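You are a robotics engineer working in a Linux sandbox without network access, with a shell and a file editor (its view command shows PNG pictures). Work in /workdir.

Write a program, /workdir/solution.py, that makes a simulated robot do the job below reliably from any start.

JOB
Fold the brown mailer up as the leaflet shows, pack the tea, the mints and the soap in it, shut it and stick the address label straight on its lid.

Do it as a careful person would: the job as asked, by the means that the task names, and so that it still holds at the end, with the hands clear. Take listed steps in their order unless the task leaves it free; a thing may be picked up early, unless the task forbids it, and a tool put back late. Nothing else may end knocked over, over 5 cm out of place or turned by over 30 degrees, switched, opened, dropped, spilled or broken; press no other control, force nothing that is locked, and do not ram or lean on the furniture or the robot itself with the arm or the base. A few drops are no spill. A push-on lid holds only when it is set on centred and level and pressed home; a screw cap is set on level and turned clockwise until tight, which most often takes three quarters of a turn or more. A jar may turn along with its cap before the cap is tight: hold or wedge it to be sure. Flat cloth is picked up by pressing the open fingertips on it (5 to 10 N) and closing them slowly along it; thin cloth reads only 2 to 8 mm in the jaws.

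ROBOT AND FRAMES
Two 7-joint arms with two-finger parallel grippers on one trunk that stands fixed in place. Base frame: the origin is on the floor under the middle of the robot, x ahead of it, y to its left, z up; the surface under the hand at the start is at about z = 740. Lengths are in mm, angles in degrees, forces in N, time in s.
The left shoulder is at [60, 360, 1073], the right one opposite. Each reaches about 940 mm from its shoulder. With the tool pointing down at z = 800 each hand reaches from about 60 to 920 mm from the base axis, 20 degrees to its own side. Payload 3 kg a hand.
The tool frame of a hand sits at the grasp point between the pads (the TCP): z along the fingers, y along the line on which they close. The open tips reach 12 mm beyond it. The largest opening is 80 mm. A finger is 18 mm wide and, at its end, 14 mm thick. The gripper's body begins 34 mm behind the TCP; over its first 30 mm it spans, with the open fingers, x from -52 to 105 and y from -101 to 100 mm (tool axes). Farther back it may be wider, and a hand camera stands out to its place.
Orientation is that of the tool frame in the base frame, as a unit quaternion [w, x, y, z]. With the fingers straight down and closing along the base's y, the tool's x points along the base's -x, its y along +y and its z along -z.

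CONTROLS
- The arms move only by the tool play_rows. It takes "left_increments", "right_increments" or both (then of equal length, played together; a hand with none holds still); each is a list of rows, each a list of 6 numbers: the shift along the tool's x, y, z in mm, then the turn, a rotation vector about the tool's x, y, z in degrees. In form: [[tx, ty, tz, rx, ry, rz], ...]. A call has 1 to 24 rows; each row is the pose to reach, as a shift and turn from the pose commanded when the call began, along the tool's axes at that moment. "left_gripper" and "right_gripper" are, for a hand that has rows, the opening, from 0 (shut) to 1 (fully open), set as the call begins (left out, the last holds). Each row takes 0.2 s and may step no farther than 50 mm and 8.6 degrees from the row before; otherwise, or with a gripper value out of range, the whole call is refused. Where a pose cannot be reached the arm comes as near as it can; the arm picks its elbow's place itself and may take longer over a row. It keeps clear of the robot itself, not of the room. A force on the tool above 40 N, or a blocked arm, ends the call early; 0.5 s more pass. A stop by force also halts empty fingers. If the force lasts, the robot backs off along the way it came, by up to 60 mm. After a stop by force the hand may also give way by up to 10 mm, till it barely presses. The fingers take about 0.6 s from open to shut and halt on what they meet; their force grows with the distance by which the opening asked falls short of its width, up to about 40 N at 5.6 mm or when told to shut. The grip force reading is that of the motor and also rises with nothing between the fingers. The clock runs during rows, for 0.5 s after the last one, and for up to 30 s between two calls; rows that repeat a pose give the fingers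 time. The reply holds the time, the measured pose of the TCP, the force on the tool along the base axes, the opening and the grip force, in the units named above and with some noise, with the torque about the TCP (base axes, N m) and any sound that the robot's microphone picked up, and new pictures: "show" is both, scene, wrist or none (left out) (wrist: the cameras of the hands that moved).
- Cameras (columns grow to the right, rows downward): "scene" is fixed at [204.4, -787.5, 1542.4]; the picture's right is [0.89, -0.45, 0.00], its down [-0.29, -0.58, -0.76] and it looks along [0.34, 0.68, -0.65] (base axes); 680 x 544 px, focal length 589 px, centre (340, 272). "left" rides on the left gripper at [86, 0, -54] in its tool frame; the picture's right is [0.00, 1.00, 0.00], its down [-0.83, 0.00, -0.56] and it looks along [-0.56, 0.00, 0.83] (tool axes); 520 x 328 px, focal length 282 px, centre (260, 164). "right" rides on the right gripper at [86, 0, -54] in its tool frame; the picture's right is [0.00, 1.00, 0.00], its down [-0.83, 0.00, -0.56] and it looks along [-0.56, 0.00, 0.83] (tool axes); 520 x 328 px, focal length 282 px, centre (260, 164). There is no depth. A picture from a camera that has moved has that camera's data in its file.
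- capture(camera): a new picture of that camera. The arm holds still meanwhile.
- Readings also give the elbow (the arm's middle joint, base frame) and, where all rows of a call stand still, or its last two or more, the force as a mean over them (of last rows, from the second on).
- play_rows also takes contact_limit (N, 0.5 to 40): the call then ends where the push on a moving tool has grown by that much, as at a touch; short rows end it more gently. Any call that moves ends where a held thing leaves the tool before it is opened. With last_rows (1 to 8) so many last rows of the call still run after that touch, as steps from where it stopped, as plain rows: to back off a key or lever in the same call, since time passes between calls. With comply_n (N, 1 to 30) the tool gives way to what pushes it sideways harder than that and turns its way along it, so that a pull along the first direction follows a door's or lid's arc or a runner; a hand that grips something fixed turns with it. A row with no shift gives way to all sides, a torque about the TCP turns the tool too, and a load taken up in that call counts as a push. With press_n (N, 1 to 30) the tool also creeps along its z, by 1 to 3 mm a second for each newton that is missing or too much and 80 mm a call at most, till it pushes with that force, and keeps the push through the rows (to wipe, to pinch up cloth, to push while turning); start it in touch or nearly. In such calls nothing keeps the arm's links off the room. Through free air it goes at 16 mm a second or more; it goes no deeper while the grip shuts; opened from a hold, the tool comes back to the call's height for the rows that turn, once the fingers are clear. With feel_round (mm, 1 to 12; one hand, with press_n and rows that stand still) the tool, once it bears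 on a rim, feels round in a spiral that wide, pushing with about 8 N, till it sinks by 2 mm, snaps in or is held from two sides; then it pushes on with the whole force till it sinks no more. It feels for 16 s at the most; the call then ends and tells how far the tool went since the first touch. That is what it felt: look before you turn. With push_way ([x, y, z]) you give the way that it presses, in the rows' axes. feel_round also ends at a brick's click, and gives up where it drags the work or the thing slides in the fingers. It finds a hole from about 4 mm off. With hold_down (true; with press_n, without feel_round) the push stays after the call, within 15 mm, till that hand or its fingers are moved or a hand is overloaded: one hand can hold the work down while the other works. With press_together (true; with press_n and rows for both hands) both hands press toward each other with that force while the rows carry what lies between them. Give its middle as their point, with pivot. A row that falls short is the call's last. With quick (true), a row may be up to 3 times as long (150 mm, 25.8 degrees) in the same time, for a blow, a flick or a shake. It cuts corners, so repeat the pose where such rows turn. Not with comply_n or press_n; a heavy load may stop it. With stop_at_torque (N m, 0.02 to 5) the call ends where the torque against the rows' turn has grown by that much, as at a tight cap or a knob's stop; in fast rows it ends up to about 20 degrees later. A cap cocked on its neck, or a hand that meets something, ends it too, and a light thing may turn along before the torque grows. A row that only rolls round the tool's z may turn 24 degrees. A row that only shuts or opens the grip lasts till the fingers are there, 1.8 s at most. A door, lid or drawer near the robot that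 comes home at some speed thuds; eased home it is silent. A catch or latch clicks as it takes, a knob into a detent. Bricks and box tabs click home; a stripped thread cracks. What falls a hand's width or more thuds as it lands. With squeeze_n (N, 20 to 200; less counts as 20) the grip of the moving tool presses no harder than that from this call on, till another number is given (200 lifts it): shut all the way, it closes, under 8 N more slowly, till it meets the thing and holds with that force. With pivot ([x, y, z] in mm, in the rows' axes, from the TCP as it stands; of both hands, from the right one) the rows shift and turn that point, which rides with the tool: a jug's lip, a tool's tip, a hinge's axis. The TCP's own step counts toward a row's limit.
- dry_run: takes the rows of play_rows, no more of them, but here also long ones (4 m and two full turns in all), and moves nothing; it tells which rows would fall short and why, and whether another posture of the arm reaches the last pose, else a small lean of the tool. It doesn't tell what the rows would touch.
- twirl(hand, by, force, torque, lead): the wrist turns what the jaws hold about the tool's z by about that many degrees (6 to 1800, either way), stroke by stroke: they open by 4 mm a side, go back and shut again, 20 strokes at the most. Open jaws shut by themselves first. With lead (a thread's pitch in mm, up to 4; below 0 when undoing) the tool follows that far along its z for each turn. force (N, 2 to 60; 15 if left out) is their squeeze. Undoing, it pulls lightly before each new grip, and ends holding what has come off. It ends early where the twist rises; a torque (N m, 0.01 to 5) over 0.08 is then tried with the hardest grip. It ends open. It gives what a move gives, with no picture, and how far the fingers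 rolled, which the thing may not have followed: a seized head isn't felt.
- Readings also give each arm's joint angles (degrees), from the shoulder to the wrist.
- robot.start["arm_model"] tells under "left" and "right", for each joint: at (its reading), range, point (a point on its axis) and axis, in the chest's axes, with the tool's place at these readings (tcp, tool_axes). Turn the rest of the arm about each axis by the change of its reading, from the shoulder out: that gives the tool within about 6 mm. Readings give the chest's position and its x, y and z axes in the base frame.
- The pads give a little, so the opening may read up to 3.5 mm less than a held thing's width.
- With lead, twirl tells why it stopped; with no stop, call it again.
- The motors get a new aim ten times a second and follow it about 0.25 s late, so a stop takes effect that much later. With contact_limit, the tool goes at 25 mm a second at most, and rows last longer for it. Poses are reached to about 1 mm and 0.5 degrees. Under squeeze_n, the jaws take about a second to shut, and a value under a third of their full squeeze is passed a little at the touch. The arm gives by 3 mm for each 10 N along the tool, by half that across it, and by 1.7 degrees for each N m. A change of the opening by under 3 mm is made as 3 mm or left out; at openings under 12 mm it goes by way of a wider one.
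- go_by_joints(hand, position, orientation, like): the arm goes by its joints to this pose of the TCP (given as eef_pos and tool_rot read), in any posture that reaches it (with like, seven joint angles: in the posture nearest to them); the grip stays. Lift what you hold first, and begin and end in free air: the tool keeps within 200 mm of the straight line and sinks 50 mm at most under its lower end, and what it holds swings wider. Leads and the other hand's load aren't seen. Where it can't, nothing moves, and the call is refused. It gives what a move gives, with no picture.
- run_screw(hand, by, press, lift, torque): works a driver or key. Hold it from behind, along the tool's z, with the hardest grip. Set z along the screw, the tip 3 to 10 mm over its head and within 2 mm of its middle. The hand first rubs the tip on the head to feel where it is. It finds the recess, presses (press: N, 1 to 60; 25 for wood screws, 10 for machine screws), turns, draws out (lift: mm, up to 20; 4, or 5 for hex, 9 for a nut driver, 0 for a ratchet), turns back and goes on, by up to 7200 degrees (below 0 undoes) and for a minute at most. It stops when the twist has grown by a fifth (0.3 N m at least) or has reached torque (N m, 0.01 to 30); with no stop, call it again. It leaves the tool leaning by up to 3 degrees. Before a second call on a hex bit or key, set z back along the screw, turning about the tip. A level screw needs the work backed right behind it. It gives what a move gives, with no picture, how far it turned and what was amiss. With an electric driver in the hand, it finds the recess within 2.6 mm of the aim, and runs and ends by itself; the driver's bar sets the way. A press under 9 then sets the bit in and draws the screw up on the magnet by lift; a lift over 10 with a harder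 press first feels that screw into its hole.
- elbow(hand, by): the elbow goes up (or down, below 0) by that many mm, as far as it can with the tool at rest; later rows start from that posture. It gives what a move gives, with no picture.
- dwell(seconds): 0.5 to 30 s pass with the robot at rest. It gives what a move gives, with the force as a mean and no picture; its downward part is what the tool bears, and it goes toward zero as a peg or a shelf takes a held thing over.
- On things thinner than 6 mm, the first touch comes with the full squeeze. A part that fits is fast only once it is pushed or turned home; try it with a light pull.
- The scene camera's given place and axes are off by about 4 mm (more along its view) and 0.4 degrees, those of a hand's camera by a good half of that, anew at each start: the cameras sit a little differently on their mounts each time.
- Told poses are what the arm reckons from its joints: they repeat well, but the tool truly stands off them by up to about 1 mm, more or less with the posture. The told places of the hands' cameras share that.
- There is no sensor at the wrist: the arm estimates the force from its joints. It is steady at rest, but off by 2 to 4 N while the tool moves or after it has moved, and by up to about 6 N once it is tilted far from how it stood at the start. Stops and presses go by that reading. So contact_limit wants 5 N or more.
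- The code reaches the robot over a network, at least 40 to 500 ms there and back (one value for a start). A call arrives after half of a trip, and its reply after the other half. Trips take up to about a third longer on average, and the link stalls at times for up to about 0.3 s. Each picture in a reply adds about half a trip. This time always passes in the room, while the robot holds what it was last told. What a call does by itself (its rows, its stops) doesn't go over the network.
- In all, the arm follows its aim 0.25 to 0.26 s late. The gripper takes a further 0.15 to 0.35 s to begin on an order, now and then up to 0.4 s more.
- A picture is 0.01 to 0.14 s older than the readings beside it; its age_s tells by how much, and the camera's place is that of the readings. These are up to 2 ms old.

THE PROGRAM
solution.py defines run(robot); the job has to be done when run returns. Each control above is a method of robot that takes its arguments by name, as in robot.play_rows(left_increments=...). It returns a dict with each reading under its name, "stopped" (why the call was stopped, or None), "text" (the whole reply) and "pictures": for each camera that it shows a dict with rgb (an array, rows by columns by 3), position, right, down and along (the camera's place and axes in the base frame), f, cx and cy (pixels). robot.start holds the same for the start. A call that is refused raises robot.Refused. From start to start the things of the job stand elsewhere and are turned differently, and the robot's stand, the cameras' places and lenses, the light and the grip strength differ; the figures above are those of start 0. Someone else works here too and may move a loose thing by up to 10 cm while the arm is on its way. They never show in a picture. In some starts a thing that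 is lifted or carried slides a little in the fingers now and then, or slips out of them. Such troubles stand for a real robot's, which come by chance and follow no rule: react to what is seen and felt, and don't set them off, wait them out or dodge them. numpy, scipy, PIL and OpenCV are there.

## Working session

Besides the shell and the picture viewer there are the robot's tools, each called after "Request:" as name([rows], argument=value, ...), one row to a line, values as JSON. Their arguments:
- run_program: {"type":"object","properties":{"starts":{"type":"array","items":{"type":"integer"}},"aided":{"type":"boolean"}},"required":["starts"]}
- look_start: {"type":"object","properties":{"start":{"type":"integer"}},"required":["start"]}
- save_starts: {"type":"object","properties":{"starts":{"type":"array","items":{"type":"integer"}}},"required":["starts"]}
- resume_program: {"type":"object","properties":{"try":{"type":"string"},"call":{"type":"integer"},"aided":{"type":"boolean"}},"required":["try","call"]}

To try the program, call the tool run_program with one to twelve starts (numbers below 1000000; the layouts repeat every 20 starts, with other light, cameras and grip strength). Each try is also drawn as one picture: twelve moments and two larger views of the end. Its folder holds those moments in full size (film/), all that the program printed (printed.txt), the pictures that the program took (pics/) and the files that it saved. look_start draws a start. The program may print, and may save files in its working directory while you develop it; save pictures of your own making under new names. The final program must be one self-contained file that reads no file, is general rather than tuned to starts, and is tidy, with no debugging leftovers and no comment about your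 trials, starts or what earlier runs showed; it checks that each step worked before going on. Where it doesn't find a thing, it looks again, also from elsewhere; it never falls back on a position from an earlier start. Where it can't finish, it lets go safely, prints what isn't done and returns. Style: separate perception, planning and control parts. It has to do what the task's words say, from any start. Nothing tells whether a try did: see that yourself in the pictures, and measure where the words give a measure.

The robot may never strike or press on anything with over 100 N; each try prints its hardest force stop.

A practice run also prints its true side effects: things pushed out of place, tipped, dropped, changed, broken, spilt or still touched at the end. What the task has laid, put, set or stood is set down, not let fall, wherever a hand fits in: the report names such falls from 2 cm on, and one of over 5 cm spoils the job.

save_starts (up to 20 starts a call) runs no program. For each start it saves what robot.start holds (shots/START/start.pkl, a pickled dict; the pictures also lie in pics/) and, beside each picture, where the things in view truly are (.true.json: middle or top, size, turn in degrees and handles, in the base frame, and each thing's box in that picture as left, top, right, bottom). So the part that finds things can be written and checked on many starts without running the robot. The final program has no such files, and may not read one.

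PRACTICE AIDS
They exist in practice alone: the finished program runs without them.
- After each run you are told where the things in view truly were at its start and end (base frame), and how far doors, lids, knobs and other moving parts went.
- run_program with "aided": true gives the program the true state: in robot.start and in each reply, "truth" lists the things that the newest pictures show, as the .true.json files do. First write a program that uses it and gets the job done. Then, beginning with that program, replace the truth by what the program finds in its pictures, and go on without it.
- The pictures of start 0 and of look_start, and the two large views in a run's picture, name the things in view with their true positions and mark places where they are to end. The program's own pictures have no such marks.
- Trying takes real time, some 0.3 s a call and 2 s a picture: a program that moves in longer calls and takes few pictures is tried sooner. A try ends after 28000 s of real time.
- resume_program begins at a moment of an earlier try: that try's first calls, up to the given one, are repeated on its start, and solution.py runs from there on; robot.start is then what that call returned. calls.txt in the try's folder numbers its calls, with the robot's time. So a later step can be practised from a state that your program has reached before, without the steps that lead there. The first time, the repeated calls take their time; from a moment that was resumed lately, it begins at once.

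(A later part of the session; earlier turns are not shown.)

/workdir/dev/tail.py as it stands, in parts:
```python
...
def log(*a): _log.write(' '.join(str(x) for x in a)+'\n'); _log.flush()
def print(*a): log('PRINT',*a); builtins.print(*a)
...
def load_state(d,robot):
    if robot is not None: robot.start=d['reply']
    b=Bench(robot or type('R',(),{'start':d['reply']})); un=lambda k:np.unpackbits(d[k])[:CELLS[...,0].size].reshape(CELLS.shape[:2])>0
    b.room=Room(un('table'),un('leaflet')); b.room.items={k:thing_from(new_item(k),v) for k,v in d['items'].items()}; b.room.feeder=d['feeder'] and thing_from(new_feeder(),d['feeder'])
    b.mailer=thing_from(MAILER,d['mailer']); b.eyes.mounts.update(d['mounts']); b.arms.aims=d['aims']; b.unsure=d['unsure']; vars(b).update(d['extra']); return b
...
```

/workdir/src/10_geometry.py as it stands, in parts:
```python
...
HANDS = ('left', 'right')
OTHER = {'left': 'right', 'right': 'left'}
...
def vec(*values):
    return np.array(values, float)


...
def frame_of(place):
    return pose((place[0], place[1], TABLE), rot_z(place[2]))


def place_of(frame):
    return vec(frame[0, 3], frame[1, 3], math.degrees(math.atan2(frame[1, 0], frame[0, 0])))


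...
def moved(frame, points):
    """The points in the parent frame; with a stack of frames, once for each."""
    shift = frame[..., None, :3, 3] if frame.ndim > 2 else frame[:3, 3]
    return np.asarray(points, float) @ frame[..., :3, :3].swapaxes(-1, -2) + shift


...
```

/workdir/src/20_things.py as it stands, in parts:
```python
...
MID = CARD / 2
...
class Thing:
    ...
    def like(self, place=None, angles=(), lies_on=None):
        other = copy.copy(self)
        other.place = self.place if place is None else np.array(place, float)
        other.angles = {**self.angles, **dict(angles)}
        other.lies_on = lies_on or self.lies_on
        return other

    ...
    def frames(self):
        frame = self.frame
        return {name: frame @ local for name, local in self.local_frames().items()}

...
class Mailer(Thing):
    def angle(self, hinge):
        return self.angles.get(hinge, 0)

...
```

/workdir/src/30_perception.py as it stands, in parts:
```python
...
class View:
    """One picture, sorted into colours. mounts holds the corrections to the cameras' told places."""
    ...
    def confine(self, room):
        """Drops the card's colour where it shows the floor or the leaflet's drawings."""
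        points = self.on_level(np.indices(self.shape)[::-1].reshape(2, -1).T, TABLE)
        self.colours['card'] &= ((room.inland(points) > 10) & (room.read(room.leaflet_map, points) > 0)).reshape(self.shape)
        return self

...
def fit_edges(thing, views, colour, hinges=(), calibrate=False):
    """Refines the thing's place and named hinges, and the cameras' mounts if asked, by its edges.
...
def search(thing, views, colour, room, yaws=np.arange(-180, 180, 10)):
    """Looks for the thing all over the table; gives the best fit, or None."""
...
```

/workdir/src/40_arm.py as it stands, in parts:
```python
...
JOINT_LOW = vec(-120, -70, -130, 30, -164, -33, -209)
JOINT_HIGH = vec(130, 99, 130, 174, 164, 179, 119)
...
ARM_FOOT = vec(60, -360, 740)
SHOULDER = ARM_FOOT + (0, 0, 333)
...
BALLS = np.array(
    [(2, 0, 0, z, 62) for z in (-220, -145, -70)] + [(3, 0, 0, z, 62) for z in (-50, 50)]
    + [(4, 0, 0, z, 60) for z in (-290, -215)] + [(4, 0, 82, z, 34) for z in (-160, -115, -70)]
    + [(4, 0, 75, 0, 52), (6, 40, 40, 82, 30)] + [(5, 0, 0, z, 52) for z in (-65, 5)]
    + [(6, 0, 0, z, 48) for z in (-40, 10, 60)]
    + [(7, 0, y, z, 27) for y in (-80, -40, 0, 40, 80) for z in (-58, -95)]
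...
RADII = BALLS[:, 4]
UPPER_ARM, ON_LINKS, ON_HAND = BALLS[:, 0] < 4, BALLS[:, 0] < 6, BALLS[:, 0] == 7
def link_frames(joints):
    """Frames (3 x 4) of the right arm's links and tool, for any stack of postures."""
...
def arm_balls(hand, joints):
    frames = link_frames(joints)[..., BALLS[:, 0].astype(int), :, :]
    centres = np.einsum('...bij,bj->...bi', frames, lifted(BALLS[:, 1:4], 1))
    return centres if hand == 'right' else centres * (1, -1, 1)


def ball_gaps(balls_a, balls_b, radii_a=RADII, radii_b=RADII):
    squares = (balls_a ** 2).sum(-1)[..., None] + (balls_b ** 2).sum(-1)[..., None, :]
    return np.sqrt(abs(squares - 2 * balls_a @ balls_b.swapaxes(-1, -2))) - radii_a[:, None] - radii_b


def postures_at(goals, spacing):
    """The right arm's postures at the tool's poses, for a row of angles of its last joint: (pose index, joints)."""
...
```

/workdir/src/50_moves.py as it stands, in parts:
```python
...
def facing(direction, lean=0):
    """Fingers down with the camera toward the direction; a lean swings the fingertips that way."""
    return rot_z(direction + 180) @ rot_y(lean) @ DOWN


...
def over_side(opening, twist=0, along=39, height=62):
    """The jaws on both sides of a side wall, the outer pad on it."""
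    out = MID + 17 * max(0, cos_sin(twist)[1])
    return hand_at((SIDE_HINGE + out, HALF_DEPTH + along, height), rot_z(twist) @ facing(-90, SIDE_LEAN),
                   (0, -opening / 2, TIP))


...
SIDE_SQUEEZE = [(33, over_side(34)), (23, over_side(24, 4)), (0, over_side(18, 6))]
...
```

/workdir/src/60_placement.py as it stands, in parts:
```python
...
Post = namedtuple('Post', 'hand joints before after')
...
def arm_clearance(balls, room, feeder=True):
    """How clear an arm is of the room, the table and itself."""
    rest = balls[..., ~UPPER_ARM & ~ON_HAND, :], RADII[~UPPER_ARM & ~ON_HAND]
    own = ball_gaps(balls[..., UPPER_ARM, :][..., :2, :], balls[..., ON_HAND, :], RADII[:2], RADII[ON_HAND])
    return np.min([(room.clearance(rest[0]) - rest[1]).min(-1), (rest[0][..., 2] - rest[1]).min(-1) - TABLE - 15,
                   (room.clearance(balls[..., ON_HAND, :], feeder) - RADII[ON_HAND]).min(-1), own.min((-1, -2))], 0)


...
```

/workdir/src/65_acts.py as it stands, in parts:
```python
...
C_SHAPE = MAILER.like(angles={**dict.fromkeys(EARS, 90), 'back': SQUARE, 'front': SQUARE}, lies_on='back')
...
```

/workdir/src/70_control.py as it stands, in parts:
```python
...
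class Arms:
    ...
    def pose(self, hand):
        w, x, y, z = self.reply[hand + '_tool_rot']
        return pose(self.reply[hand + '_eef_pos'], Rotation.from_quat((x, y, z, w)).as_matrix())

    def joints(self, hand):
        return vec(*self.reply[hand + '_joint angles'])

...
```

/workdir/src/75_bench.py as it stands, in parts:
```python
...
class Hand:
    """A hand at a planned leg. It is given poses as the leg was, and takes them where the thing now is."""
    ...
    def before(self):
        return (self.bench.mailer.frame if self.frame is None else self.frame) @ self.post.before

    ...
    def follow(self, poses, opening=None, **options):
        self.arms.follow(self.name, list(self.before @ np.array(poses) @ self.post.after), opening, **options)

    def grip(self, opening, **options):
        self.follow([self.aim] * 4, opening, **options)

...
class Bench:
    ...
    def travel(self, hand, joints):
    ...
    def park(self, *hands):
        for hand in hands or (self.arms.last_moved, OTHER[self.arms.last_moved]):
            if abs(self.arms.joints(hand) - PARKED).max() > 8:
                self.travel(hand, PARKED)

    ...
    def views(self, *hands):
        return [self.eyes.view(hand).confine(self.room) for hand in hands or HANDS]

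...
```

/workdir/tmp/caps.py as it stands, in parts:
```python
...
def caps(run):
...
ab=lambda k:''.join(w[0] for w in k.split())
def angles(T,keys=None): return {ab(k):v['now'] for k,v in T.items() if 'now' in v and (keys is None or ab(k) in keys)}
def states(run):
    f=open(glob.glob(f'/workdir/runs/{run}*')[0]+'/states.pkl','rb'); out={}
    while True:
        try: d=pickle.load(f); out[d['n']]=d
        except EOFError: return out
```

```bash
cd /workdir && cat > tmp/e8.py <<'E'
def experiment(b):
    b.mailer=C_SHAPE.like((422.1,-18.7,-80.0))
    w=Hand(b,Post('left',None,np.diag([-1,1,1.,1]),np.diag([1,-1,1.,1])))
    b.arms.aims['left']=w.before@SIDE_SQUEEZE[-1][1]@w.post.after
    b.arms.robot.n=196
    b.views()
    w.grip(0)
    def go(*tws,g=0,along=39):
        for tw in tws:
            w.follow([over_side(max(10+abs(tw)/5,w.opening if w.opening>15 and tw<6 else 0),tw,along)],g,step=3,turn=2)
    go(4,2,0,3,6,9,12,15,18)
    if b.arms.clicks: return
    go(18,g=16); go(0,g=16); go(0,g=12); w.grip(0)
    go(3,6,9,12,15,18)
E
./dv 066_start1 147 x=tmp/e8.py; cat > ml <<'E'
#!/bin/bash
# ml RUN FROM TO: short listing of moves
awk -v a=${2:-0} -v b=${3:-9999} '$1>=a && $1<=b' /workdir/runs/$1*/moves.txt | sed -E 's/ q=\[[^]]*\]//; s/play //; s/rows=/n/; s/, /,/g' | cut -c1-${4:-190}
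E
chmod +x ml
```

```text
(no output)
```

Request:
resume_program(try="066_start1", call=196, aided=true)

```text
start 1: the program ran to its end; ended at 472 s after 14 calls; force stops 0; side effects: wo box front is still touched; wo box left side is still touched; wo box left inner is still touched; picture: runs/068_start1/film.png
truly, at the start (base frame, mm): brown mailer middle [504.0, -2.0, 741.0], turned -73.0 degrees; tea middle [626.0, 408.0, 750.0], turned 169.0 degrees; brown mailer inside top [508.0, -1.0, 743.0], turned -73.0 degrees; mints middle [659.0, 310.0, 749.0], turned 65.0 degrees; soap middle [435.0, 302.0, 750.0], turned -126.0 degrees; address label middle [648.0, -230.0, 815.0], turned -85.0 degrees; brown mailer right wall top middle [555.0, -167.0, 741.0], turned to 0.0 degrees (shut 90.0, open 0.0); brown mailer right outer wall middle [544.0, -132.0, 741.0], turned to 0.0 degrees (shut 90.0, open 0.0); brown mailer right inner wall middle [565.0, -200.0, 741.0], turned to 0.0 degrees (shut 90.0, open 0.0); brown mailer right front ear middle [453.0, -151.0, 741.0], turned to -0.0 degrees (shut 90.0, open 0.0); label feeder middle [688.0, -226.0, 777.0], turned -85.0 degrees; brown mailer left inner wall middle [443.0, 196.0, 741.0], turned to 0.0 degrees (shut 90.0, open 0.0); brown mailer right back ear middle [630.0, -97.0, 741.0], turned to 0.0 degrees (shut 90.0, open 0.0); brown mailer left back ear middle [555.0, 147.0, 741.0], turned to 0.0 degrees (shut 90.0, open 0.0); brown mailer left lid wing middle [649.0, 164.0, 741.0], turned to 0.0 degrees (shut 90.0, open 0.0); brown mailer left wall top middle [453.0, 162.0, 741.0], turned to 0.0 degrees (shut 90.0, open 0.0)
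truly, at the end (base frame, mm): brown mailer middle [480.0, -10.0, 803.0], turned -80.0 degrees; tea middle [626.0, 408.0, 750.0], turned 169.0 degrees; mints middle [659.0, 310.0, 749.0], turned 65.0 degrees; address label middle [648.0, -230.0, 815.0], turned -85.0 degrees; brown mailer left wall top middle [528.0, 99.0, 805.0], turned to 82.9 degrees (shut 90.0, open 0.0); brown mailer left inner wall middle [497.0, 91.0, 804.0], turned to 97.5 degrees (shut 90.0, open 0.0); brown mailer left outer wall middle [495.0, 97.0, 804.0], turned to 90.4 degrees (shut 90.0, open 0.0); brown mailer front wall middle [510.0, -5.0, 866.0], turned to 89.9 degrees (shut 90.0, open 0.0); brown mailer left front ear middle [493.0, 94.0, 838.0], turned to 90.0 degrees (shut 90.0, open 0.0); brown mailer right front ear middle [526.0, -103.0, 838.0], turned to 90.3 degrees (shut 90.0, open 0.0); brown mailer left lid wing middle [586.0, 126.0, 742.0], turned to 0.0 degrees (shut 90.0, open 0.0); brown mailer back wall middle [514.0, -4.0, 742.0], turned to 88.2 degrees (shut 90.0, open 0.0); brown mailer lid middle [605.0, 12.0, 742.0], turned to 0.3 degrees (shut 90.0, open 0.0); brown mailer right outer wall middle [503.0, -144.0, 803.0], turned to 0.6 degrees (shut 90.0, open 0.0); brown mailer tuck flap middle [693.0, 26.0, 743.0], turned to -0.0 degrees (shut 90.0, open 0.0); brown mailer right inner wall middle [516.0, -214.0, 803.0], turned to -0.1 degrees (shut 90.0, open 0.0)
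truly, parts that move: brown mailer right wall top turns from 90 (shut) to 0 (open) degrees: 0 at the start, 0 to 0 on the way, 0 at the end; brown mailer right outer wall turns from 90 (shut) to 0 (open) degrees: 0 at the start, 0 to 0.6 on the way, 0.6 at the end; brown mailer right inner wall turns from 90 (shut) to 0 (open) degrees: 0 at the start, -0.1 to 0 on the way, -0.1 at the end; brown mailer right front ear turns from 90 (shut) to 0 (open) degrees: -0 at the start, -0 to 90.3 on the way, 90.3 at the end; brown mailer left inner wall turns from 90 (shut) to 0 (open) degrees: 0 at the start, 0 to 114.3 on the way, 97.5 at the end; brown mailer right back ear turns from 90 (shut) to 0 (open) degrees: 0 at the start, 0 to 0 on the way, 0 at the end; brown mailer left back ear turns from 90 (shut) to 0 (open) degrees: 0 at the start, 0 to 0 on the way, 0 at the end; brown mailer left lid wing turns from 90 (shut) to 0 (open) degrees: 0 at the start, 0 to 0 on the way, 0 at the end
```

```bash
cd /workdir && ./lg 068 | head -5; ./ml 068
```

```text
--- 068_start1
   #206 play_rows heard: click, click
END #208 t=471 real=25
    brown mailer [480.0, -10.0, 803.0] -80.0 88 [742.0, 864.0]
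    lid [605.0, 12.0, 742.0] 0.3
199 l n4 p=[515.7,93.9,806.7] F=[-1.4,-2.6,2.6] w=17.1 g=30.9 oF=[0.1,-2.0,22.6] | mailer@480,-10,803,-80 tea@626,408,750,169 mints@659,310,749,65 soap@419,571,750,-127 label@648,-230,815,-8
200 l n1 p=[516.4,96.0,806.9] F=[-1.6,1.7,4.3] w=12.2 g=30.9 oF=[-0.1,-3.3,22.9] | lwt=70.1 liw=103.6
201 l n2 p=[516.4,97.6,807.1] F=[1.4,-2.1,3.1] w=9.1 g=31.0 oF=[-0.8,-2.2,22.9] | lwt=67.5 liw=112.4 lfe=89.8
202 l n1 p=[516.3,97.7,807.1] F=[1.1,-3.9,0.9] w=9.1 g=31.2 oF=[-1.4,-2.4,23.2] | lwt=65.6 liw=114.3 low=90.1 bw=88.0
203 l n2 p=[516.2,97.6,807.1] F=[2.7,-3.3,0.3] w=9.1 g=30.9 oF=[-1.3,-2.7,23.1] | lwt=67.9 liw=112.1
204 l n2 p=[516.0,97.4,807.1] F=[2.1,-0.8,2.1] w=9.8 g=31.3 oF=[-1.3,-2.1,22.6] | lwt=71.5 liw=108.6 low=90.4
205 l n2 p=[515.6,97.3,807.2] F=[4.1,-4.8,2.5] w=10.8 g=31.5 oF=[-1.4,-2.8,23.1] | lwt=75.9 liw=104.3
206 l n2 p=[515.4,97.1,807.1] F=[3.9,-4.6,2.1] w=11.9 g=30.6 oF=[-1.2,-1.1,23.2] | lwt=79.9 liw=100.4
207 l n2 p=[515.5,97.0,807.0] F=[4.3,-4.8,2.3] w=13.3 g=30.9 oF=[-0.8,-1.8,23.0] | lwt=81.2 liw=99.2
208 l n2 p=[515.3,96.6,807.2] F=[5.8,-6.3,2.8] w=14.3 g=31.2 oF=[-2.2,-2.2,23.1] | lwt=82.8 liw=97.6
```

```bash
cd /workdir && cat > tmp/t7.py <<'E'
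from caps import *
import re
for run in ('066_start0','066_start1','066_start3','066_start7','065'):
    C=caps(run); St=states(run); d=[v for v in St.values()][-1]; b=load_state(d,None)
    for i,(n,c,p,T) in enumerate(C[:-1]):
        if c=='left' and C[i+1][0]==n+1 and T.get('brown mailer',{}).get('tilt',0)>70:
            A=angles({**T,**C[i+1][3]})
            if max(A.get('low',0),A.get('row',0))>20: continue
            V=[View(x[1],x[2],b.eyes.mounts).confine(b.room) for x in C[i:i+2]]
            t=T['brown mailer']; bw,fw=A.get('bw',86),A.get('fw',82)
            m=C_SHAPE.like((0,0,t['yaw']),{'back':bw,'front':fw}); off=np.array(t['centre'])-moved(m.frames()['base'],(0,0,MID))
            true=vec(off[0],off[1],t['yaw'])
            print(run,n,'true',true,'z',round(off[2],1),A.get('bw'),A.get('fw'),'cams',[np.round(moved(np.linalg.inv(frame_of(true)),v.told[:3,3])) for v in V])
            for sh in ((0,0),(6,5),(-6,-5)):
              m0=C_SHAPE.like(place_of(frame_of(true)@pose((0,sh[0],0))),{'back':86,'front':82})
              f=fit_edges(m0,V,'card',['back','front']); e=np.linalg.inv(frame_of(true))@f.thing.frame
              print('     ',place_of(e),'bw %.1f fw %.1f'%(f.thing.angle('back'),f.thing.angle('front')),f.edges,'%.2f %.2f'%(f.share,f.doubt))
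E
python tmp/t7.py
```

```text
066_start0 148 true [ 556.5 -119.    89. ] z 0.4 83.5 84.2 cams [array([ 99., 113., 183.]), array([-351.,   62.,  444.])]
      [1.2 0.1 0.3] bw 82.8 fw 85.5 487 0.90 0.63
      [1.1 0.2 0.3] bw 82.7 fw 85.5 489 0.90 0.62
      [1.1 0.1 0.3] bw 82.8 fw 85.5 489 0.90 0.62
066_start0 174 true [ 556.2 -118.    90. ] z 0.1 None 90.6 cams [array([586.,  68., 442.]), array([-350.,   68.,  443.])]
      [ 1.4 -3.2  0.1] bw 88.6 fw 87.6 869 0.79 0.68
      [ 1.4 -3.1  0.2] bw 88.6 fw 87.6 888 0.77 0.68
      [ 1.4 -3.1  0.2] bw 88.6 fw 87.6 879 0.79 0.68
066_start0 185 true [613.8 -57.6  70. ] z 0.1 None 90.1 cams [array([451., 297., 442.]), array([-429.,  -22.,  443.])]
      [ 0.6 -4.3 -0.6] bw 89.2 fw 88.7 722 0.81 0.60
      [ 0.7 -4.3 -0.6] bw 89.2 fw 88.7 722 0.81 0.60
      [ 0.7 -4.3 -0.6] bw 89.2 fw 88.7 722 0.81 0.60
066_start1 177 true [421.1 -20.2 -80. ] z 0.1 87.5 81.4 cams [array([-101.,  120.,  183.]), array([453., -12., 443.])]
      [-1.3  1.3 -0. ] bw 87.6 fw 82.8 583 0.97 0.62
      [-1.3  1.3 -0. ] bw 87.6 fw 82.8 583 0.97 0.62
      [-1.3  1.3 -0. ] bw 87.6 fw 82.8 583 0.97 0.62
066_start3 270 true [479.2 -37.8   9. ] z 0.1 87.2 79.6 cams [array([ 88., 499., 442.]), array([-101.,  119.,  184.])]
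      [0.2 2.5 0.6] bw 87.2 fw 83.1 499 0.84 0.56
      [0.2 2.5 0.6] bw 87.2 fw 83.2 498 0.85 0.56
      [0.2 2.5 0.6] bw 87.2 fw 83.1 498 0.85 0.56
066_start3 295 true [481.1 -36.9  10. ] z 14.0 92.2 88.3 cams [array([ 95., 496., 442.]), array([-100.,  125.,  182.])]
      [-2.  -9.6 -0.8] bw 96.3 fw 79.4 437 0.79 0.92
      [-2.  -9.6 -0.8] bw 96.3 fw 79.3 436 0.79 0.92
      [-2.  -9.6 -0.8] bw 96.3 fw 79.3 437 0.79 0.92
066_start3 351 true [580.9  61.4  80. ] z 17.0 89.4 92.2 cams [array([385., 162., 442.]), array([-100.,  119.,  180.])]
      [  1.9 -17.4   0.1] bw 102.6 fw 71.5 795 0.78 0.80
      [  1.8 -17.5   0.1] bw 102.6 fw 71.9 794 0.79 0.80
      [  1.7 -16.9   0.1] bw 102.4 fw 71.4 802 0.77 0.77
066_start7 175 true [561.2 -76.6  10. ] z 0.1 87.2 81.7 cams [array([ 23., 550., 442.]), array([-100.,  118.,  184.])]
      [ 0.1 -1.2 -0.4] bw 87.2 fw 82.3 381 0.96 0.64
      [ 0.1 -1.2 -0.4] bw 87.2 fw 82.3 382 0.96 0.64
      [ 0.1 -1.2 -0.4] bw 87.2 fw 82.3 383 0.96 0.64
066_start7 212 true [581.1 -59.3  19. ] z 12.0 90.1 87.0 cams [array([ 85., 528., 443.]), array([-100.,  118.,  180.])]
      [  1.  -10.8   0. ] bw 93.2 fw 81.8 442 0.76 0.83
      [  1.  -10.8   0.1] bw 93.2 fw 81.9 443 0.76 0.83
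      [  1.  -10.8   0. ] bw 93.2 fw 81.8 427 0.79 0.83
065 175 true [362.4  -3.  -90. ] z 0.1 86.4 83.3 cams [array([-101.,  117.,  183.]), array([465., 125., 443.])]
      [-0.6 -0.1 -0.2] bw 86.2 fw 84.0 555 0.99 0.55
      [-0.6 -0.1 -0.2] bw 86.2 fw 84.0 556 0.99 0.55
      [-0.6 -0.1 -0.2] bw 86.2 fw 84.0 555 0.99 0.55
```

```bash
cd /workdir && for i in $(seq 0 19); do echo "--- $i: $(grep -c slide tmp/fk/$i.txt) slides; $(grep -E 'PRINT|END|Error|GAP' tmp/fk/$i.txt | tr '\n' '|' | cut -c1-200)"; done
```

```text
--- 0: 0 slides; END #220 t=0 real=0|
--- 1: 0 slides; END #220 t=0 real=0|
--- 2: 0 slides; END #220 t=0 real=0|
--- 3: 0 slides; END #220 t=0 real=0|
--- 4: 0 slides; END #220 t=0 real=0|
--- 5: 0 slides; END #220 t=0 real=0|
--- 6: 0 slides; END #220 t=0 real=0|
--- 7: 0 slides; END #220 t=0 real=0|
--- 8: 0 slides; END #220 t=0 real=0|
--- 9: 0 slides; END #220 t=0 real=0|
--- 10: 0 slides; END #220 t=0 real=0|
--- 11: 0 slides; END #220 t=0 real=0|
--- 12: 0 slides; END #220 t=0 real=0|
--- 13: 0 slides; END #220 t=0 real=0|
--- 14: 0 slides; END #220 t=0 real=0|
--- 15: 0 slides; END #220 t=0 real=0|
--- 16: 0 slides; END #220 t=0 real=0|
--- 17: 0 slides; END #220 t=0 real=0|
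--- 18: 0 slides; END #220 t=0 real=0|
--- 19: 0 slides; END #220 t=0 real=0|
```

```bash
cd /workdir && ./ml 066_start3 262 300 130; python - <<'E'
import sys; sys.path+=['tmp']
from caps import *
for n,c,p,T in caps('066_start3'):
    if 268<n<297 or n in (351,352): print(n,c,{ab(k):(T[k]['centre'],T[k].get('now',T[k].get('tilt'))) for k in ('brown mailer','back wall','front wall','lid','tuck flap','left front ear') if k in T})
E
```

```text
262 go_b r n0 p=[399.3,-159.4,941.2] F=[-0.5,2.4,-0.1] w=49.8 g=0.0 oF=[0.4,-0.5,22.2]
263 r n8 p=[399.1,-159.7,790.9] F=[-0.3,1.0,3.0] w=49.8 g=0.0 oF=[0.4,-0.4,23.0]
264 r n4 p=[399.6,-159.2,790.8] F=[1.8,1.8,2.2] w=2.9 g=43.4 oF=[0.3,-0.6,22.9]
265 r n24 p=[374.1,-19.9,914.6] F=[-2.7,-6.3,4.9] w=2.9 g=42.8 oF=[0.3,-1.6,21.2]
266 r n9 p=[365.3,32.5,907.3] F=[-3.2,-2.5,12.7] w=2.9 g=43.0 oF=[1.2,-1.1,22.2]
267 l n12 p=[536.8,161.3,850.1] F=[0.4,-1.3,-0.8] w=55.8 g=0.0 oF=[-3.0,-2.4,11.9]
268 go_b l n0 p=[487.9,382.5,1128.7] F=[-0.5,-0.3,-0.3] w=55.8 g=0.1 oF=[-1.8,-0.8,9.2]
269 r n20 p=[363.3,49.4,823.0] F=[-0.6,0.8,13.1] w=2.9 g=42.9 oF=[0.0,0.5,-0.1]
272 r n3 p=[363.3,49.3,822.5] F=[0.6,1.5,1.1] w=14.8 g=0.1 oF=[-0.1,0.6,-0.2]
273 r n3 p=[353.8,101.7,843.6] F=[0.4,0.2,-0.5] w=14.8 g=0.0 oF=[0.0,0.4,0.3]
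274 r n7 p=[354.6,102.9,969.5] F=[-0.1,0.5,-1.3] w=14.8 g=0.0 oF=[-0.1,0.4,0.2]
275 go_b r n0 p=[491.6,-118.0,1049.5] F=[-1.2,3.6,0.9] w=14.8 g=0.0 oF=[0.0,-0.3,-0.4]
276 go_b r n0 p=[487.9,-382.3,1128.3] F=[-1.2,1.7,-0.9] w=14.8 g=0.0 oF=[-0.2,0.3,-0.8]
279 go_b l n0 p=[668.8,135.2,1063.0] F=[1.0,-0.3,-1.5] w=55.8 g=0.0 oF=[-1.7,0.3,-0.9]
280 go_b l n0 p=[490.1,78.1,867.8] F=[1.3,-0.5,-0.6] w=55.8 g=0.1 oF=[-1.7,1.2,-0.1]
281 l n3 p=[491.1,78.7,782.6] F=[1.3,-1.4,-0.7] w=55.8 g=0.0 oF=[-1.7,1.1,-0.3]
283 l n2 p=[490.9,79.5,763.9] F=[1.5,-1.7,-0.5] w=55.8 g=0.0 oF=[-2.2,1.7,0.0]
284 l n5 p=[491.2,78.9,757.6] F=[1.2,-0.7,2.7] w=55.8 g=0.0 oF=[-2.2,1.7,0.0]
285 l n6 p=[491.3,78.2,757.4] F=[1.2,-1.8,20.0] w=55.8 g=0.0 oF=[-2.1,1.8,0.0]
286 go_b r n0 p=[378.4,-37.8,1021.3] F=[0.1,0.7,1.0] w=14.8 g=0.1 oF=[0.9,-1.5,22.7]
287 r n8 p=[379.0,-38.0,872.5] F=[0.8,-0.3,2.0] w=49.8 g=0.1 oF=[1.2,-1.0,22.0]
288 r n4 p=[378.7,-37.6,873.0] F=[-1.2,0.2,1.0] w=2.9 g=43.3 oF=[1.4,-1.2,21.7]
289 r n24 p=[369.7,17.2,885.6] F=[-4.1,-2.9,7.2] w=2.9 g=43.5 oF=[1.3,-1.4,21.6]
290 r n9 p=[364.4,50.0,880.2] F=[-2.6,-2.4,10.0] w=2.9 g=42.3 oF=[1.4,-1.3,21.3]
291 l n12 p=[537.0,168.1,851.2] F=[1.4,-1.7,-0.1] w=55.8 g=0.0 oF=[0.2,1.1,1.0]
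292 go_b l n0 p=[606.1,169.6,947.1] F=[1.4,-1.4,-0.1] w=55.8 g=0.0 oF=[0.3,1.2,0.4]
293 go_b l n0 p=[487.6,382.8,1128.5] F=[0.8,-1.0,-1.7] w=55.8 g=0.0 oF=[0.4,1.6,0.5]
294 r n20 p=[363.4,56.9,821.0] F=[-0.3,1.9,0.8] w=2.9 g=42.9 oF=[0.7,0.6,0.0]
297 r n8 p=[365.6,43.2,824.9] F=[-0.2,1.4,-1.3] w=2.9 g=42.9 oF=[0.8,0.8,-0.1]
298 go_b l n0 p=[540.5,329.0,1097.0] F=[0.3,-1.1,-1.3] w=55.8 g=0.0 oF=[-0.8,0.5,-1.2]
299 go_b l n0 p=[486.0,52.3,972.5] F=[0.9,-2.0,-0.7] w=55.8 g=0.0 oF=[-0.4,0.6,-1.3]
300 l n3 p=[487.6,38.2,906.7] F=[0.6,-1.4,0.5] w=35.8 g=0.0 oF=[0.3,0.8,-1.5]
270 left {'bm': ([470.0, 20.0, 803.0], 87), 'bw': ([464.0, 56.0, 741.0], 87.2), 'fw': ([465.0, 48.0, 872.0], 79.5), 'l': ([449.0, 147.0, 742.0], 0.3), 'lfe': ([366.0, 37.0, 845.0], 89.8)}
271 right {'bm': ([470.0, 20.0, 803.0], 87), 'bw': ([464.0, 56.0, 741.0], 87.2), 'fw': ([465.0, 48.0, 872.0], 79.6), 'l': ([449.0, 147.0, 742.0], 0.3), 'lfe': ([366.0, 37.0, 845.0], 89.8)}
277 left {'bm': ([477.0, -19.0, 783.0], 42), 'fw': ([485.0, -66.0, 857.0], 43.1), 'tf': ([434.0, 237.0, 742.0], -0.0), 'lfe': ([381.0, -55.0, 858.0], 89.8)}
278 right {'bm': ([477.0, -19.0, 783.0], 42), 'fw': ([485.0, -66.0, 857.0], 43.1), 'tf': ([434.0, 237.0, 742.0], -0.0), 'lfe': ([381.0, -55.0, 858.0], 89.8)}
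282 right {'bm': ([477.0, -19.0, 783.0], 42), 'bw': ([464.0, 58.0, 742.0], 42.0), 'fw': ([485.0, -66.0, 857.0], 43.1), 'l': ([449.0, 149.0, 742.0], 0.4)}
295 left {'bm': ([470.0, 26.0, 817.0], 103), 'bw': ([467.0, 45.0, 751.0], 92.2), 'fw': ([462.0, 71.0, 870.0], 88.3), 'l': ([451.0, 135.0, 743.0], 9.0), 'tf': ([437.0, 223.0, 742.0], 1.5), 'lfe': ([365.0, 48.0, 844.0], 90.2)}
296 right {'bm': ([470.0, 26.0, 817.0], 103), 'bw': ([467.0, 45.0, 751.0], 92.2), 'fw': ([462.0, 71.0, 870.0], 88.3), 'l': ([452.0, 135.0, 743.0], 9.0), 'tf': ([437.0, 223.0, 742.0], 1.5), 'lfe': ([365.0, 48.0, 844.0], 90.2)}
351 left {'bm': ([521.0, 72.0, 820.0], 103), 'bw': ([504.0, 75.0, 753.0], 89.4), 'fw': ([477.0, 80.0, 871.0], 92.2), 'l': ([414.0, 91.0, 743.0], 12.4), 'tf': ([327.0, 107.0, 742.0], 1.6), 'lfe': ([467.0, -20.0, 845.0], 90.0)}
352 right {'bm': ([521.0, 72.0, 820.0], 103), 'bw': ([504.0, 75.0, 752.0], 89.4), 'fw': ([477.0, 80.0, 871.0], 92.2), 'l': ([414.0, 91.0, 743.0], 12.3), 'tf': ([327.0, 107.0, 742.0], 1.5), 'lfe': ([467.0, -20.0, 845.0], 90.0)}
```

```bash
cd /workdir && cat > tmp/t8.py <<'E'
from caps import *
import re,ast
def track(run):
    J={'l':None,'r':None}; out={}
    for l in open(glob.glob(f'/workdir/runs/{run}*')[0]+'/moves.txt'):
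        w=l.split(); J[w[2]]=np.array(ast.literal_eval(re.search(r'q=(\[.*?\])',l)[1]),float); out[int(w[0])]=dict(J)
    return out
if __name__=='__main__':
  for run in ('066_start3','066_start0','066_start1','066_start7','065','064'):
    T=track(run); res=[]
    for n,J in T.items():
        if J['l'] is None or J['r'] is None: continue
        G=ball_gaps(arm_balls('left',J['l']),arm_balls('right',J['r'])); G2=np.where(np.outer(ON_HAND,ON_HAND),999,G)
        i,j=np.unravel_index(G2.argmin(),G.shape); res.append((G2.min(),n,i,j,G.min()))
    print(run)
    for g,n,i,j,gg in sorted(res)[:7]: print('   ',n,'%.0f'%g,BALLS[i],BALLS[j],'%.0f'%gg)
E
python tmp/t8.py; ./ml 066_start3 206 213 100;./ml 066_start3 303 309 100; cat tmp/fk/3.txt | head -30
```

```text
066_start3
    156 15 [ 4.  0. 75.  0. 52.] [ 6.  0.  0. 60. 48.] 15
    305 20 [ 4.  0. 75.  0. 52.] [   4.    0.    0. -215.   60.] 20
    306 20 [ 4.  0. 75.  0. 52.] [   4.    0.    0. -215.   60.] 20
    307 20 [ 4.  0. 75.  0. 52.] [   4.    0.    0. -215.   60.] 20
    308 20 [ 4.  0. 75.  0. 52.] [   4.    0.    0. -215.   60.] 20
    309 26 [ 4.  0. 75.  0. 52.] [   4.    0.    0. -215.   60.] 26
    233 28 [ 4.  0. 75.  0. 52.] [  7. -36.   0. -63.  24.] 28
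066_start0
    231 8 [ 6.  0.  0. 10. 48.] [   4.    0.   82. -115.   34.] 8
    232 10 [  6.   0.   0. -40.  48.] [   4.    0.   82. -115.   34.] 10
    117 13 [ 4.  0. 75.  0. 52.] [  7.   0.  80. -58.  27.] 13
    118 13 [ 4.  0. 75.  0. 52.] [  7.   0.  80. -58.  27.] 13
    222 16 [ 6.  0.  0. 10. 48.] [   4.    0.   82. -160.   34.] 16
    89 22 [ 4.  0. 75.  0. 52.] [ 6.  0.  0. 10. 48.] 22
    119 27 [ 4.  0. 75.  0. 52.] [  7.   0.  80. -95.  27.] 27
066_start1
    172 20 [  7.   0.  80. -95.  27.] [  4.   0.  82. -70.  34.] 20
    37 29 [ 4.  0. 75.  0. 52.] [  7.   0.  80. -58.  27.] 29
    38 29 [ 4.  0. 75.  0. 52.] [  7.   0.  80. -58.  27.] 29
    39 35 [ 4.  0. 75.  0. 52.] [  7.   0.  80. -58.  27.] 35
    140 35 [ 6.  0.  0. 10. 48.] [ 4.  0. 75.  0. 52.] 33
    141 38 [  7.   0.  80. -95.  27.] [ 4.  0. 75.  0. 52.] 38
    61 43 [ 4.  0. 75.  0. 52.] [ 6.  0.  0. 10. 48.] 32
066_start7
    117 18 [  7. -36.   0. -63.  24.] [  6.   0.   0. -40.  48.] 18
    171 20 [ 4.  0. 75.  0. 52.] [  7.   0. -80. -58.  27.] 20
    239 20 [   4.    0.   82. -160.   34.] [   4.    0.    0. -215.   60.] 20
    121 22 [  7.   0. -12.   1.  13.] [  6.   0.   0. -40.  48.] 22
    237 33 [  4.   0.  82. -70.  34.] [   4.    0.    0. -215.   60.] 21
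    238 33 [  4.   0.  82. -70.  34.] [   4.    0.    0. -215.   60.] 21
    234 36 [  4.   0.  82. -70.  34.] [   4.    0.    0. -215.   60.] 28
065
    270 20 [  7.   0. -80. -58.  27.] [ 4.  0. 75.  0. 52.] 20
    246 25 [ 4.  0. 75.  0. 52.] [  7.   0. -80. -58.  27.] 25
    171 28 [  7.   0.  80. -58.  27.] [ 4.  0. 75.  0. 52.] 28
    385 36 [ 4.  0. 75.  0. 52.] [  7.   0.  80. -58.  27.] 36
    386 36 [ 4.  0. 75.  0. 52.] [  7.   0.  80. -58.  27.] 36
    249 58 [ 6. 40. 40. 82. 30.] [  7.  90.   0. -63.  19.] 28
    247 60 [ 6. 40. 40. 82. 30.] [  7.  90.   0. -63.  19.] 45
064
    107 3 [ 6.  0.  0. 10. 48.] [ 4.  0. 75.  0. 52.] 3
    105 3 [ 6.  0.  0. 10. 48.] [ 4.  0. 75.  0. 52.] 3
    171 16 [  7.   0.  80. -58.  27.] [ 4.  0. 75.  0. 52.] 16
    100 27 [ 6.  0.  0. 10. 48.] [  4.   0.  82. -70.  34.] 27
    101 27 [ 6.  0.  0. 10. 48.] [  4.   0.  82. -70.  34.] 27
    75 28 [ 6.  0.  0. 10. 48.] [  4.   0.  82. -70.  34.] 28
    76 28 [ 6.  0.  0. 10. 48.] [  4.   0.  82. -70.  34.] 28
206 r n8 p=[262.4,122.6,754.1] F=[-2.0,4.3,5.0] w=80.0 g=0.1 oF=[-3.7,3.4,25.8]
207 r n3 p=[262.8,120.9,754.2] F=[-3.7,7.8,3.9] w=80.0 g=0.0 oF=[-2.2,1.4,24.9]
208 r n22 p=[268.8,112.2,815.6] F=[-4.0,2.8,4.6] w=80.0 g=0.0 oF=[-0.6,-1.0,24.2]
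209 r n4 p=[259.8,125.7,815.6] F=[-0.8,0.6,1.6] w=80.0 g=0.0 oF=[-0.7,-1.4,24.4]
210 r n3 p=[259.7,125.7,815.8] F=[-1.1,0.4,1.6] w=80.0 g=0.1 oF=[-1.0,-0.9,24.7]
211 r n3 p=[259.7,125.7,815.8] F=[-0.9,0.4,1.6] w=80.0 g=0.1 oF=[-0.6,-0.8,24.4]
212 r n8 p=[259.7,125.7,815.8] F=[-1.0,0.5,1.5] w=80.0 g=0.1 oF=[-0.6,-0.8,24.5]
213 l n3 p=[434.7,35.1,757.4] F=[-1.0,-0.8,24.2] w=79.8 g=0.1 oF=[-0.9,0.5,1.6]
303 r n4 p=[365.8,43.0,825.5] F=[0.7,-0.5,-2.1] w=23.8 g=0.0 oF=[0.5,-1.7,2.7]
304 l n6 p=[488.1,37.8,875.5] F=[-2.5,3.6,24.6] w=36.7 g=3.2 oF=[0.7,-0.4,-2.2]
305 r n6 p=[303.7,91.8,914.3] F=[-0.4,2.9,-0.9] w=23.8 g=0.0 oF=[-2.7,3.2,23.9]
306 r n3 p=[303.8,91.8,914.4] F=[-0.3,2.7,-0.8] w=35.8 g=0.0 oF=[-2.7,3.4,24.2]
307 r n3 p=[303.8,91.8,914.4] F=[-0.3,2.8,-0.8] w=35.8 g=0.0 oF=[-2.7,3.5,24.2]
308 r n4 p=[303.8,91.8,914.4] F=[-0.2,2.7,-0.9] w=35.8 g=0.1 oF=[-2.7,3.3,24.2]
309 l n3 p=[488.3,35.4,875.7] F=[0.6,-5.6,21.7] w=48.2 g=0.1 oF=[-0.2,2.7,-0.7]
END #220 t=0 real=0
```

```bash
cd /workdir && cat > tmp/t9.py <<'E'
from t8 import *
def segd(p,q,r,s):
    a=np.linspace(0,1,30)[:,None]; return np.linalg.norm((p+a*(q-p))[:,None]-(r+a*(s-r))[None],axis=-1).min()
def pts(h,j):
    F=link_frames(j)[...,3]; T=link_frames(j)[7]; P=np.array([ARM_FOOT,F[0],F[2],F[3],F[4],F[6],T[:,3]-100*T[:,2],T[:,3]]); return P*(1,1 if h=='right' else -1,1)
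N='col upper elb fore wr l7 hand'.split()
def rep(run,n,T):
    J=T[n]; G=ball_gaps(arm_balls('left',J['l']),arm_balls('right',J['r']))
    print(run,n,[('%.0f'%G.flat[k],*map(int,np.unravel_index(k,G.shape))) for k in np.argsort(G.ravel())[:3]])
    L,R=pts('left',J['l']),pts('right',J['r']); D=sorted((round(segd(L[i],L[i+1],R[j],R[j+1])),N[i],N[j]) for i in range(7) for j in range(7)); print('    ',D[:5])
for run,ns in (('066_start3',(209,305,156,233)),('066_start0',(231,117,222)),('066_start7',(239,237,117)),('064',(107,171))):
    T=track(run)
    for n in ns: rep(run,n,T)
E
python tmp/t9.py; grep -h "meet" runs/*/log.txt runs/*/printed.txt 2>/dev/null | grep -o "the [a-z ]*meet[a-z' ]*" | sort | uniq -c
```

```text
066_start3 209 [('57', 10, 18), ('62', 10, 17), ('65', 12, 18)]
     [(199, 'hand', 'hand'), (207, 'col', 'l7'), (207, 'col', 'wr'), (215, 'l7', 'hand'), (220, 'upper', 'l7')]
066_start3 305 [('20', 10, 6), ('30', 12, 6), ('51', 10, 5)]
     [(161, 'fore', 'fore'), (161, 'fore', 'wr'), (191, 'hand', 'hand'), (201, 'fore', 'l7'), (213, 'upper', 'l7')]
066_start3 156 [('15', 10, 16), ('18', 10, 15), ('23', 12, 16)]
     [(147, 'hand', 'hand'), (168, 'l7', 'hand'), (178, 'hand', 'l7'), (178, 'l7', 'l7'), (181, 'fore', 'l7')]
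066_start3 233 [('28', 10, 29), ('37', 12, 29), ('59', 10, 19)]
     [(195, 'hand', 'hand'), (195, 'l7', 'hand'), (207, 'fore', 'hand'), (207, 'wr', 'hand'), (216, 'fore', 'l7')]
066_start0 231 [('8', 15, 8), ('10', 14, 8), ('12', 14, 7)]
     [(144, 'l7', 'fore'), (144, 'wr', 'fore'), (165, 'hand', 'fore'), (166, 'hand', 'hand'), (180, 'l7', 'wr')]
066_start0 117 [('13', 10, 25), ('23', 12, 25), ('29', 9, 25)]
     [(190, 'l7', 'hand'), (195, 'hand', 'hand'), (195, 'wr', 'hand'), (201, 'fore', 'hand'), (223, 'wr', 'l7')]
066_start0 222 [('16', 15, 7), ('17', 14, 7), ('34', 15, 8)]
     [(121, 'l7', 'fore'), (121, 'wr', 'fore'), (157, 'hand', 'fore'), (187, 'fore', 'fore'), (215, 'hand', 'hand')]
066_start7 239 [('20', 7, 6), ('28', 8, 6), ('35', 25, 17)]
     [(130, 'fore', 'fore'), (156, 'fore', 'wr'), (161, 'hand', 'hand'), (200, 'l7', 'hand'), (224, 'fore', 'l7')]
066_start7 237 [('21', 34, 17), ('30', 34, 18), ('33', 9, 6)]
     [(141, 'hand', 'hand'), (161, 'hand', 'l7'), (177, 'fore', 'fore'), (198, 'fore', 'wr'), (204, 'wr', 'fore')]
066_start7 117 [('18', 29, 14), ('22', 30, 14), ('25', 33, 14)]
     [(94, 'hand', 'l7'), (94, 'hand', 'wr'), (163, 'hand', 'fore'), (172, 'hand', 'hand'), (172, 'l7', 'l7')]
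064 107 [('3', 15, 10), ('5', 16, 10), ('8', 15, 9)]
     [(149, 'l7', 'fore'), (152, 'hand', 'hand'), (154, 'wr', 'fore'), (163, 'hand', 'fore'), (163, 'l7', 'wr')]
064 171 [('16', 25, 10), ('20', 25, 12), ('22', 26, 9)]
     [(171, 'hand', 'hand'), (171, 'hand', 'l7'), (195, 'hand', 'fore'), (195, 'hand', 'wr'), (203, 'l7', 'fore')]
     11 the arm would meet the other arm
      2 the arm would meet the robot's body
```

```bash
cd /workdir && cat > tmp/e9.py <<'E'
def experiment(b):
    rng=np.random.default_rng(1); R=b.arms.robot.r; out=[]
    b.park()
    def sample(hand):
        while True:
            P=pose((rng.uniform(280,600),rng.uniform(-250,150),rng.uniform(900,1000)),facing(rng.uniform(-180,180),rng.uniform(-20,60)))
            J=postures_at(P[None],10)[1]; J=J[(np.minimum(J-JOINT_LOW,JOINT_HIGH-J).min(1)>12)]
            if len(J):
                j=J[rng.integers(len(J))]; B=arm_balls(hand,j)
                if (B[:,2]-RADII).min()>860 and B[:,0].max()<720 and arm_clearance(B,b.room)>30: return j
    for k in range(36):
        hand=HANDS[k%2]
        for _ in range(200):
            j=sample(hand); g=ball_gaps(arm_balls(hand,j),arm_balls(OTHER[hand],b.arms.joints(OTHER[hand]))).min()
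            if 45<g<(110 if k else 999): break
        else: continue
        try: b.travel(hand,j)
        except Setback as e: log('skip',e); continue
        for h in HANDS:
            mine,other=arm_balls(h,b.arms.joints(h)),arm_balls(OTHER[h],b.arms.joints(OTHER[h]))
            for _ in range(8):
                target=np.vstack([other,SHOULDER*(1,-1 if h=='right' else 1,1)])[rng.choice([*range(0,20),-1,-1,25,30])]
                d=target-mine[rng.integers(5,22)]; d=d/np.linalg.norm(d)*12; d=d@b.arms.aims[h][:3,:3]
                rows=[[*map(float,d*i),0.,0.,0.] for i in range(1,25)]
                try: r=R.dry_run(**{h+'_increments':rows})
                except Exception as e: log('ref',e); continue
                out.append((h,b.arms.joints(h),b.arms.joints(OTHER[h]),d,r['text']))
    pickle.dump(out,open('dry.pkl','wb')); log(len(out),out[0][-1],out[5][-1])
E
./dv x=tmp/e9.py
```

```text
(no output)
```

Request:
run_program(starts=[0])

```text
start 0: the program ran to its end; ended at 378 s after 507 calls; force stops 0; side effects: none; picture: runs/069_start0/film.png
truly, at the start (base frame, mm): brown mailer middle [570.0, -114.0, 741.0], turned 62.0 degrees; tea middle [550.0, 219.0, 750.0], turned -29.0 degrees; brown mailer inside top [567.0, -113.0, 743.0], turned 62.0 degrees; mints middle [763.0, 155.0, 749.0], turned 26.0 degrees; soap middle [437.0, 246.0, 750.0], turned -169.0 degrees; address label middle [738.0, -449.0, 815.0], turned -69.0 degrees; brown mailer right lid wing middle [459.0, 76.0, 741.0], turned to 0.0 degrees (shut 90.0, open 0.0); brown mailer left front ear middle [593.0, -271.0, 741.0], turned to -0.0 degrees (shut 90.0, open 0.0); brown mailer right back ear middle [548.0, 42.0, 741.0], turned to 0.0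 degrees (shut 90.0, open 0.0); brown mailer left outer wall middle [507.0, -235.0, 741.0], turned to 0.0 degrees (shut 90.0, open 0.0); brown mailer left wall top middle [490.0, -266.0, 741.0], turned to 0.0 degrees (shut 90.0, open 0.0); brown mailer right inner wall middle [667.0, 69.0, 741.0], turned to 0.0 degrees (shut 90.0, open 0.0); brown mailer left inner wall middle [473.0, -298.0, 741.0], turned to 0.0 degrees (shut 90.0, open 0.0); brown mailer front wall middle [653.0, -158.0, 741.0], turned to 0.0 degrees (shut 90.0, open 0.0); brown mailer right wall top middle [651.0, 37.0, 741.0], turned to 0.0 degrees (shut 90.0, open 0.0); brown mailer left back ear middle [429.0, -184.0, 741.0], turned to 0.0 degrees (shut 90.0, open 0.0)
truly, at the end (base frame, mm): brown mailer middle [570.0, -114.0, 741.0], turned 62.0 degrees; tea middle [550.0, 219.0, 750.0], turned -29.0 degrees; brown mailer inside top [567.0, -113.0, 743.0], turned 62.0 degrees; mints middle [763.0, 155.0, 749.0], turned 26.0 degrees; soap middle [437.0, 246.0, 750.0], turned -169.0 degrees; address label middle [738.0, -449.0, 815.0], turned -69.0 degrees; brown mailer lid middle [406.0, -27.0, 741.0], turned to -0.0 degrees (shut 90.0, open 0.0); brown mailer right lid wing middle [459.0, 76.0, 741.0], turned to 0.0 degrees (shut 90.0, open 0.0); brown mailer back wall middle [487.0, -70.0, 741.0], turned to -0.0 degrees (shut 90.0, open 0.0); brown mailer tuck flap middle [327.0, 14.0, 741.0], turned to -0.0 degrees (shut 90.0, open 0.0); brown mailer left lid wing middle [350.0, -129.0, 741.0], turned to 0.0 degrees (shut 90.0, open 0.0); brown mailer right back ear middle [548.0, 42.0, 741.0], turned to 0.0 degrees (shut 90.0, open 0.0); brown mailer left back ear middle [429.0, -184.0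, 741.0], turned to 0.0 degrees (shut 90.0, open 0.0); brown mailer right outer wall middle [634.0, 6.0, 741.0], turned to 0.0 degrees (shut 90.0, open 0.0); brown mailer left outer wall middle [507.0, -235.0, 741.0], turned to 0.0 degrees (shut 90.0, open 0.0); brown mailer right wall top middle [651.0, 37.0, 741.0], turned to 0.0 degrees (shut 90.0, open 0.0)
truly, parts that move: brown mailer right lid wing turns from 90 (shut) to 0 (open) degrees: 0 at the start, 0 to 0 on the way, 0 at the end; brown mailer left front ear turns from 90 (shut) to 0 (open) degrees: -0 at the start, -0 to -0 on the way, -0 at the end; brown mailer right back ear turns from 90 (shut) to 0 (open) degrees: 0 at the start, 0 to 0 on the way, 0 at the end; brown mailer left outer wall turns from 90 (shut) to 0 (open) degrees: 0 at the start, 0 to 0 on the way, 0 at the end; brown mailer left wall top turns from 90 (shut) to 0 (open) degrees: 0 at the start, 0 to 0 on the way, 0 at the end; brown mailer right inner wall turns from 90 (shut) to 0 (open) degrees: 0 at the start, 0 to 0 on the way, 0 at the end; brown mailer left inner wall turns from 90 (shut) to 0 (open) degrees: 0 at the start, 0 to 0 on the way, 0 at the end; brown mailer front wall turns from 90 (shut) to 0 (open) degrees: 0 at the start, 0 to 0 on the way, 0 at the end
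```

```bash
cd /workdir && ./lg 069 600 | tail -12
```

```text
--- 069_start0
skip no clear way for the right arm
skip no clear way for the right arm
skip no clear way for the right arm
skip no clear way for the right arm
skip no clear way for the right arm
448 left hand would fall short: row 16, 17, 18, 19, 20, 21, 22, 23, 24 (row 16: the arm would meet the other arm; short by 11.0 mm and 0.0 degrees; no clear posture reaches the last pose from here) left hand would fall short: row 18, 19, 20, 21, 22, 23, 24 (row 18: the arm is stretched; short by 13.0 mm and 0.0 degrees; no clear posture reaches the last pose from here)
END #59 t=371 real=332
```

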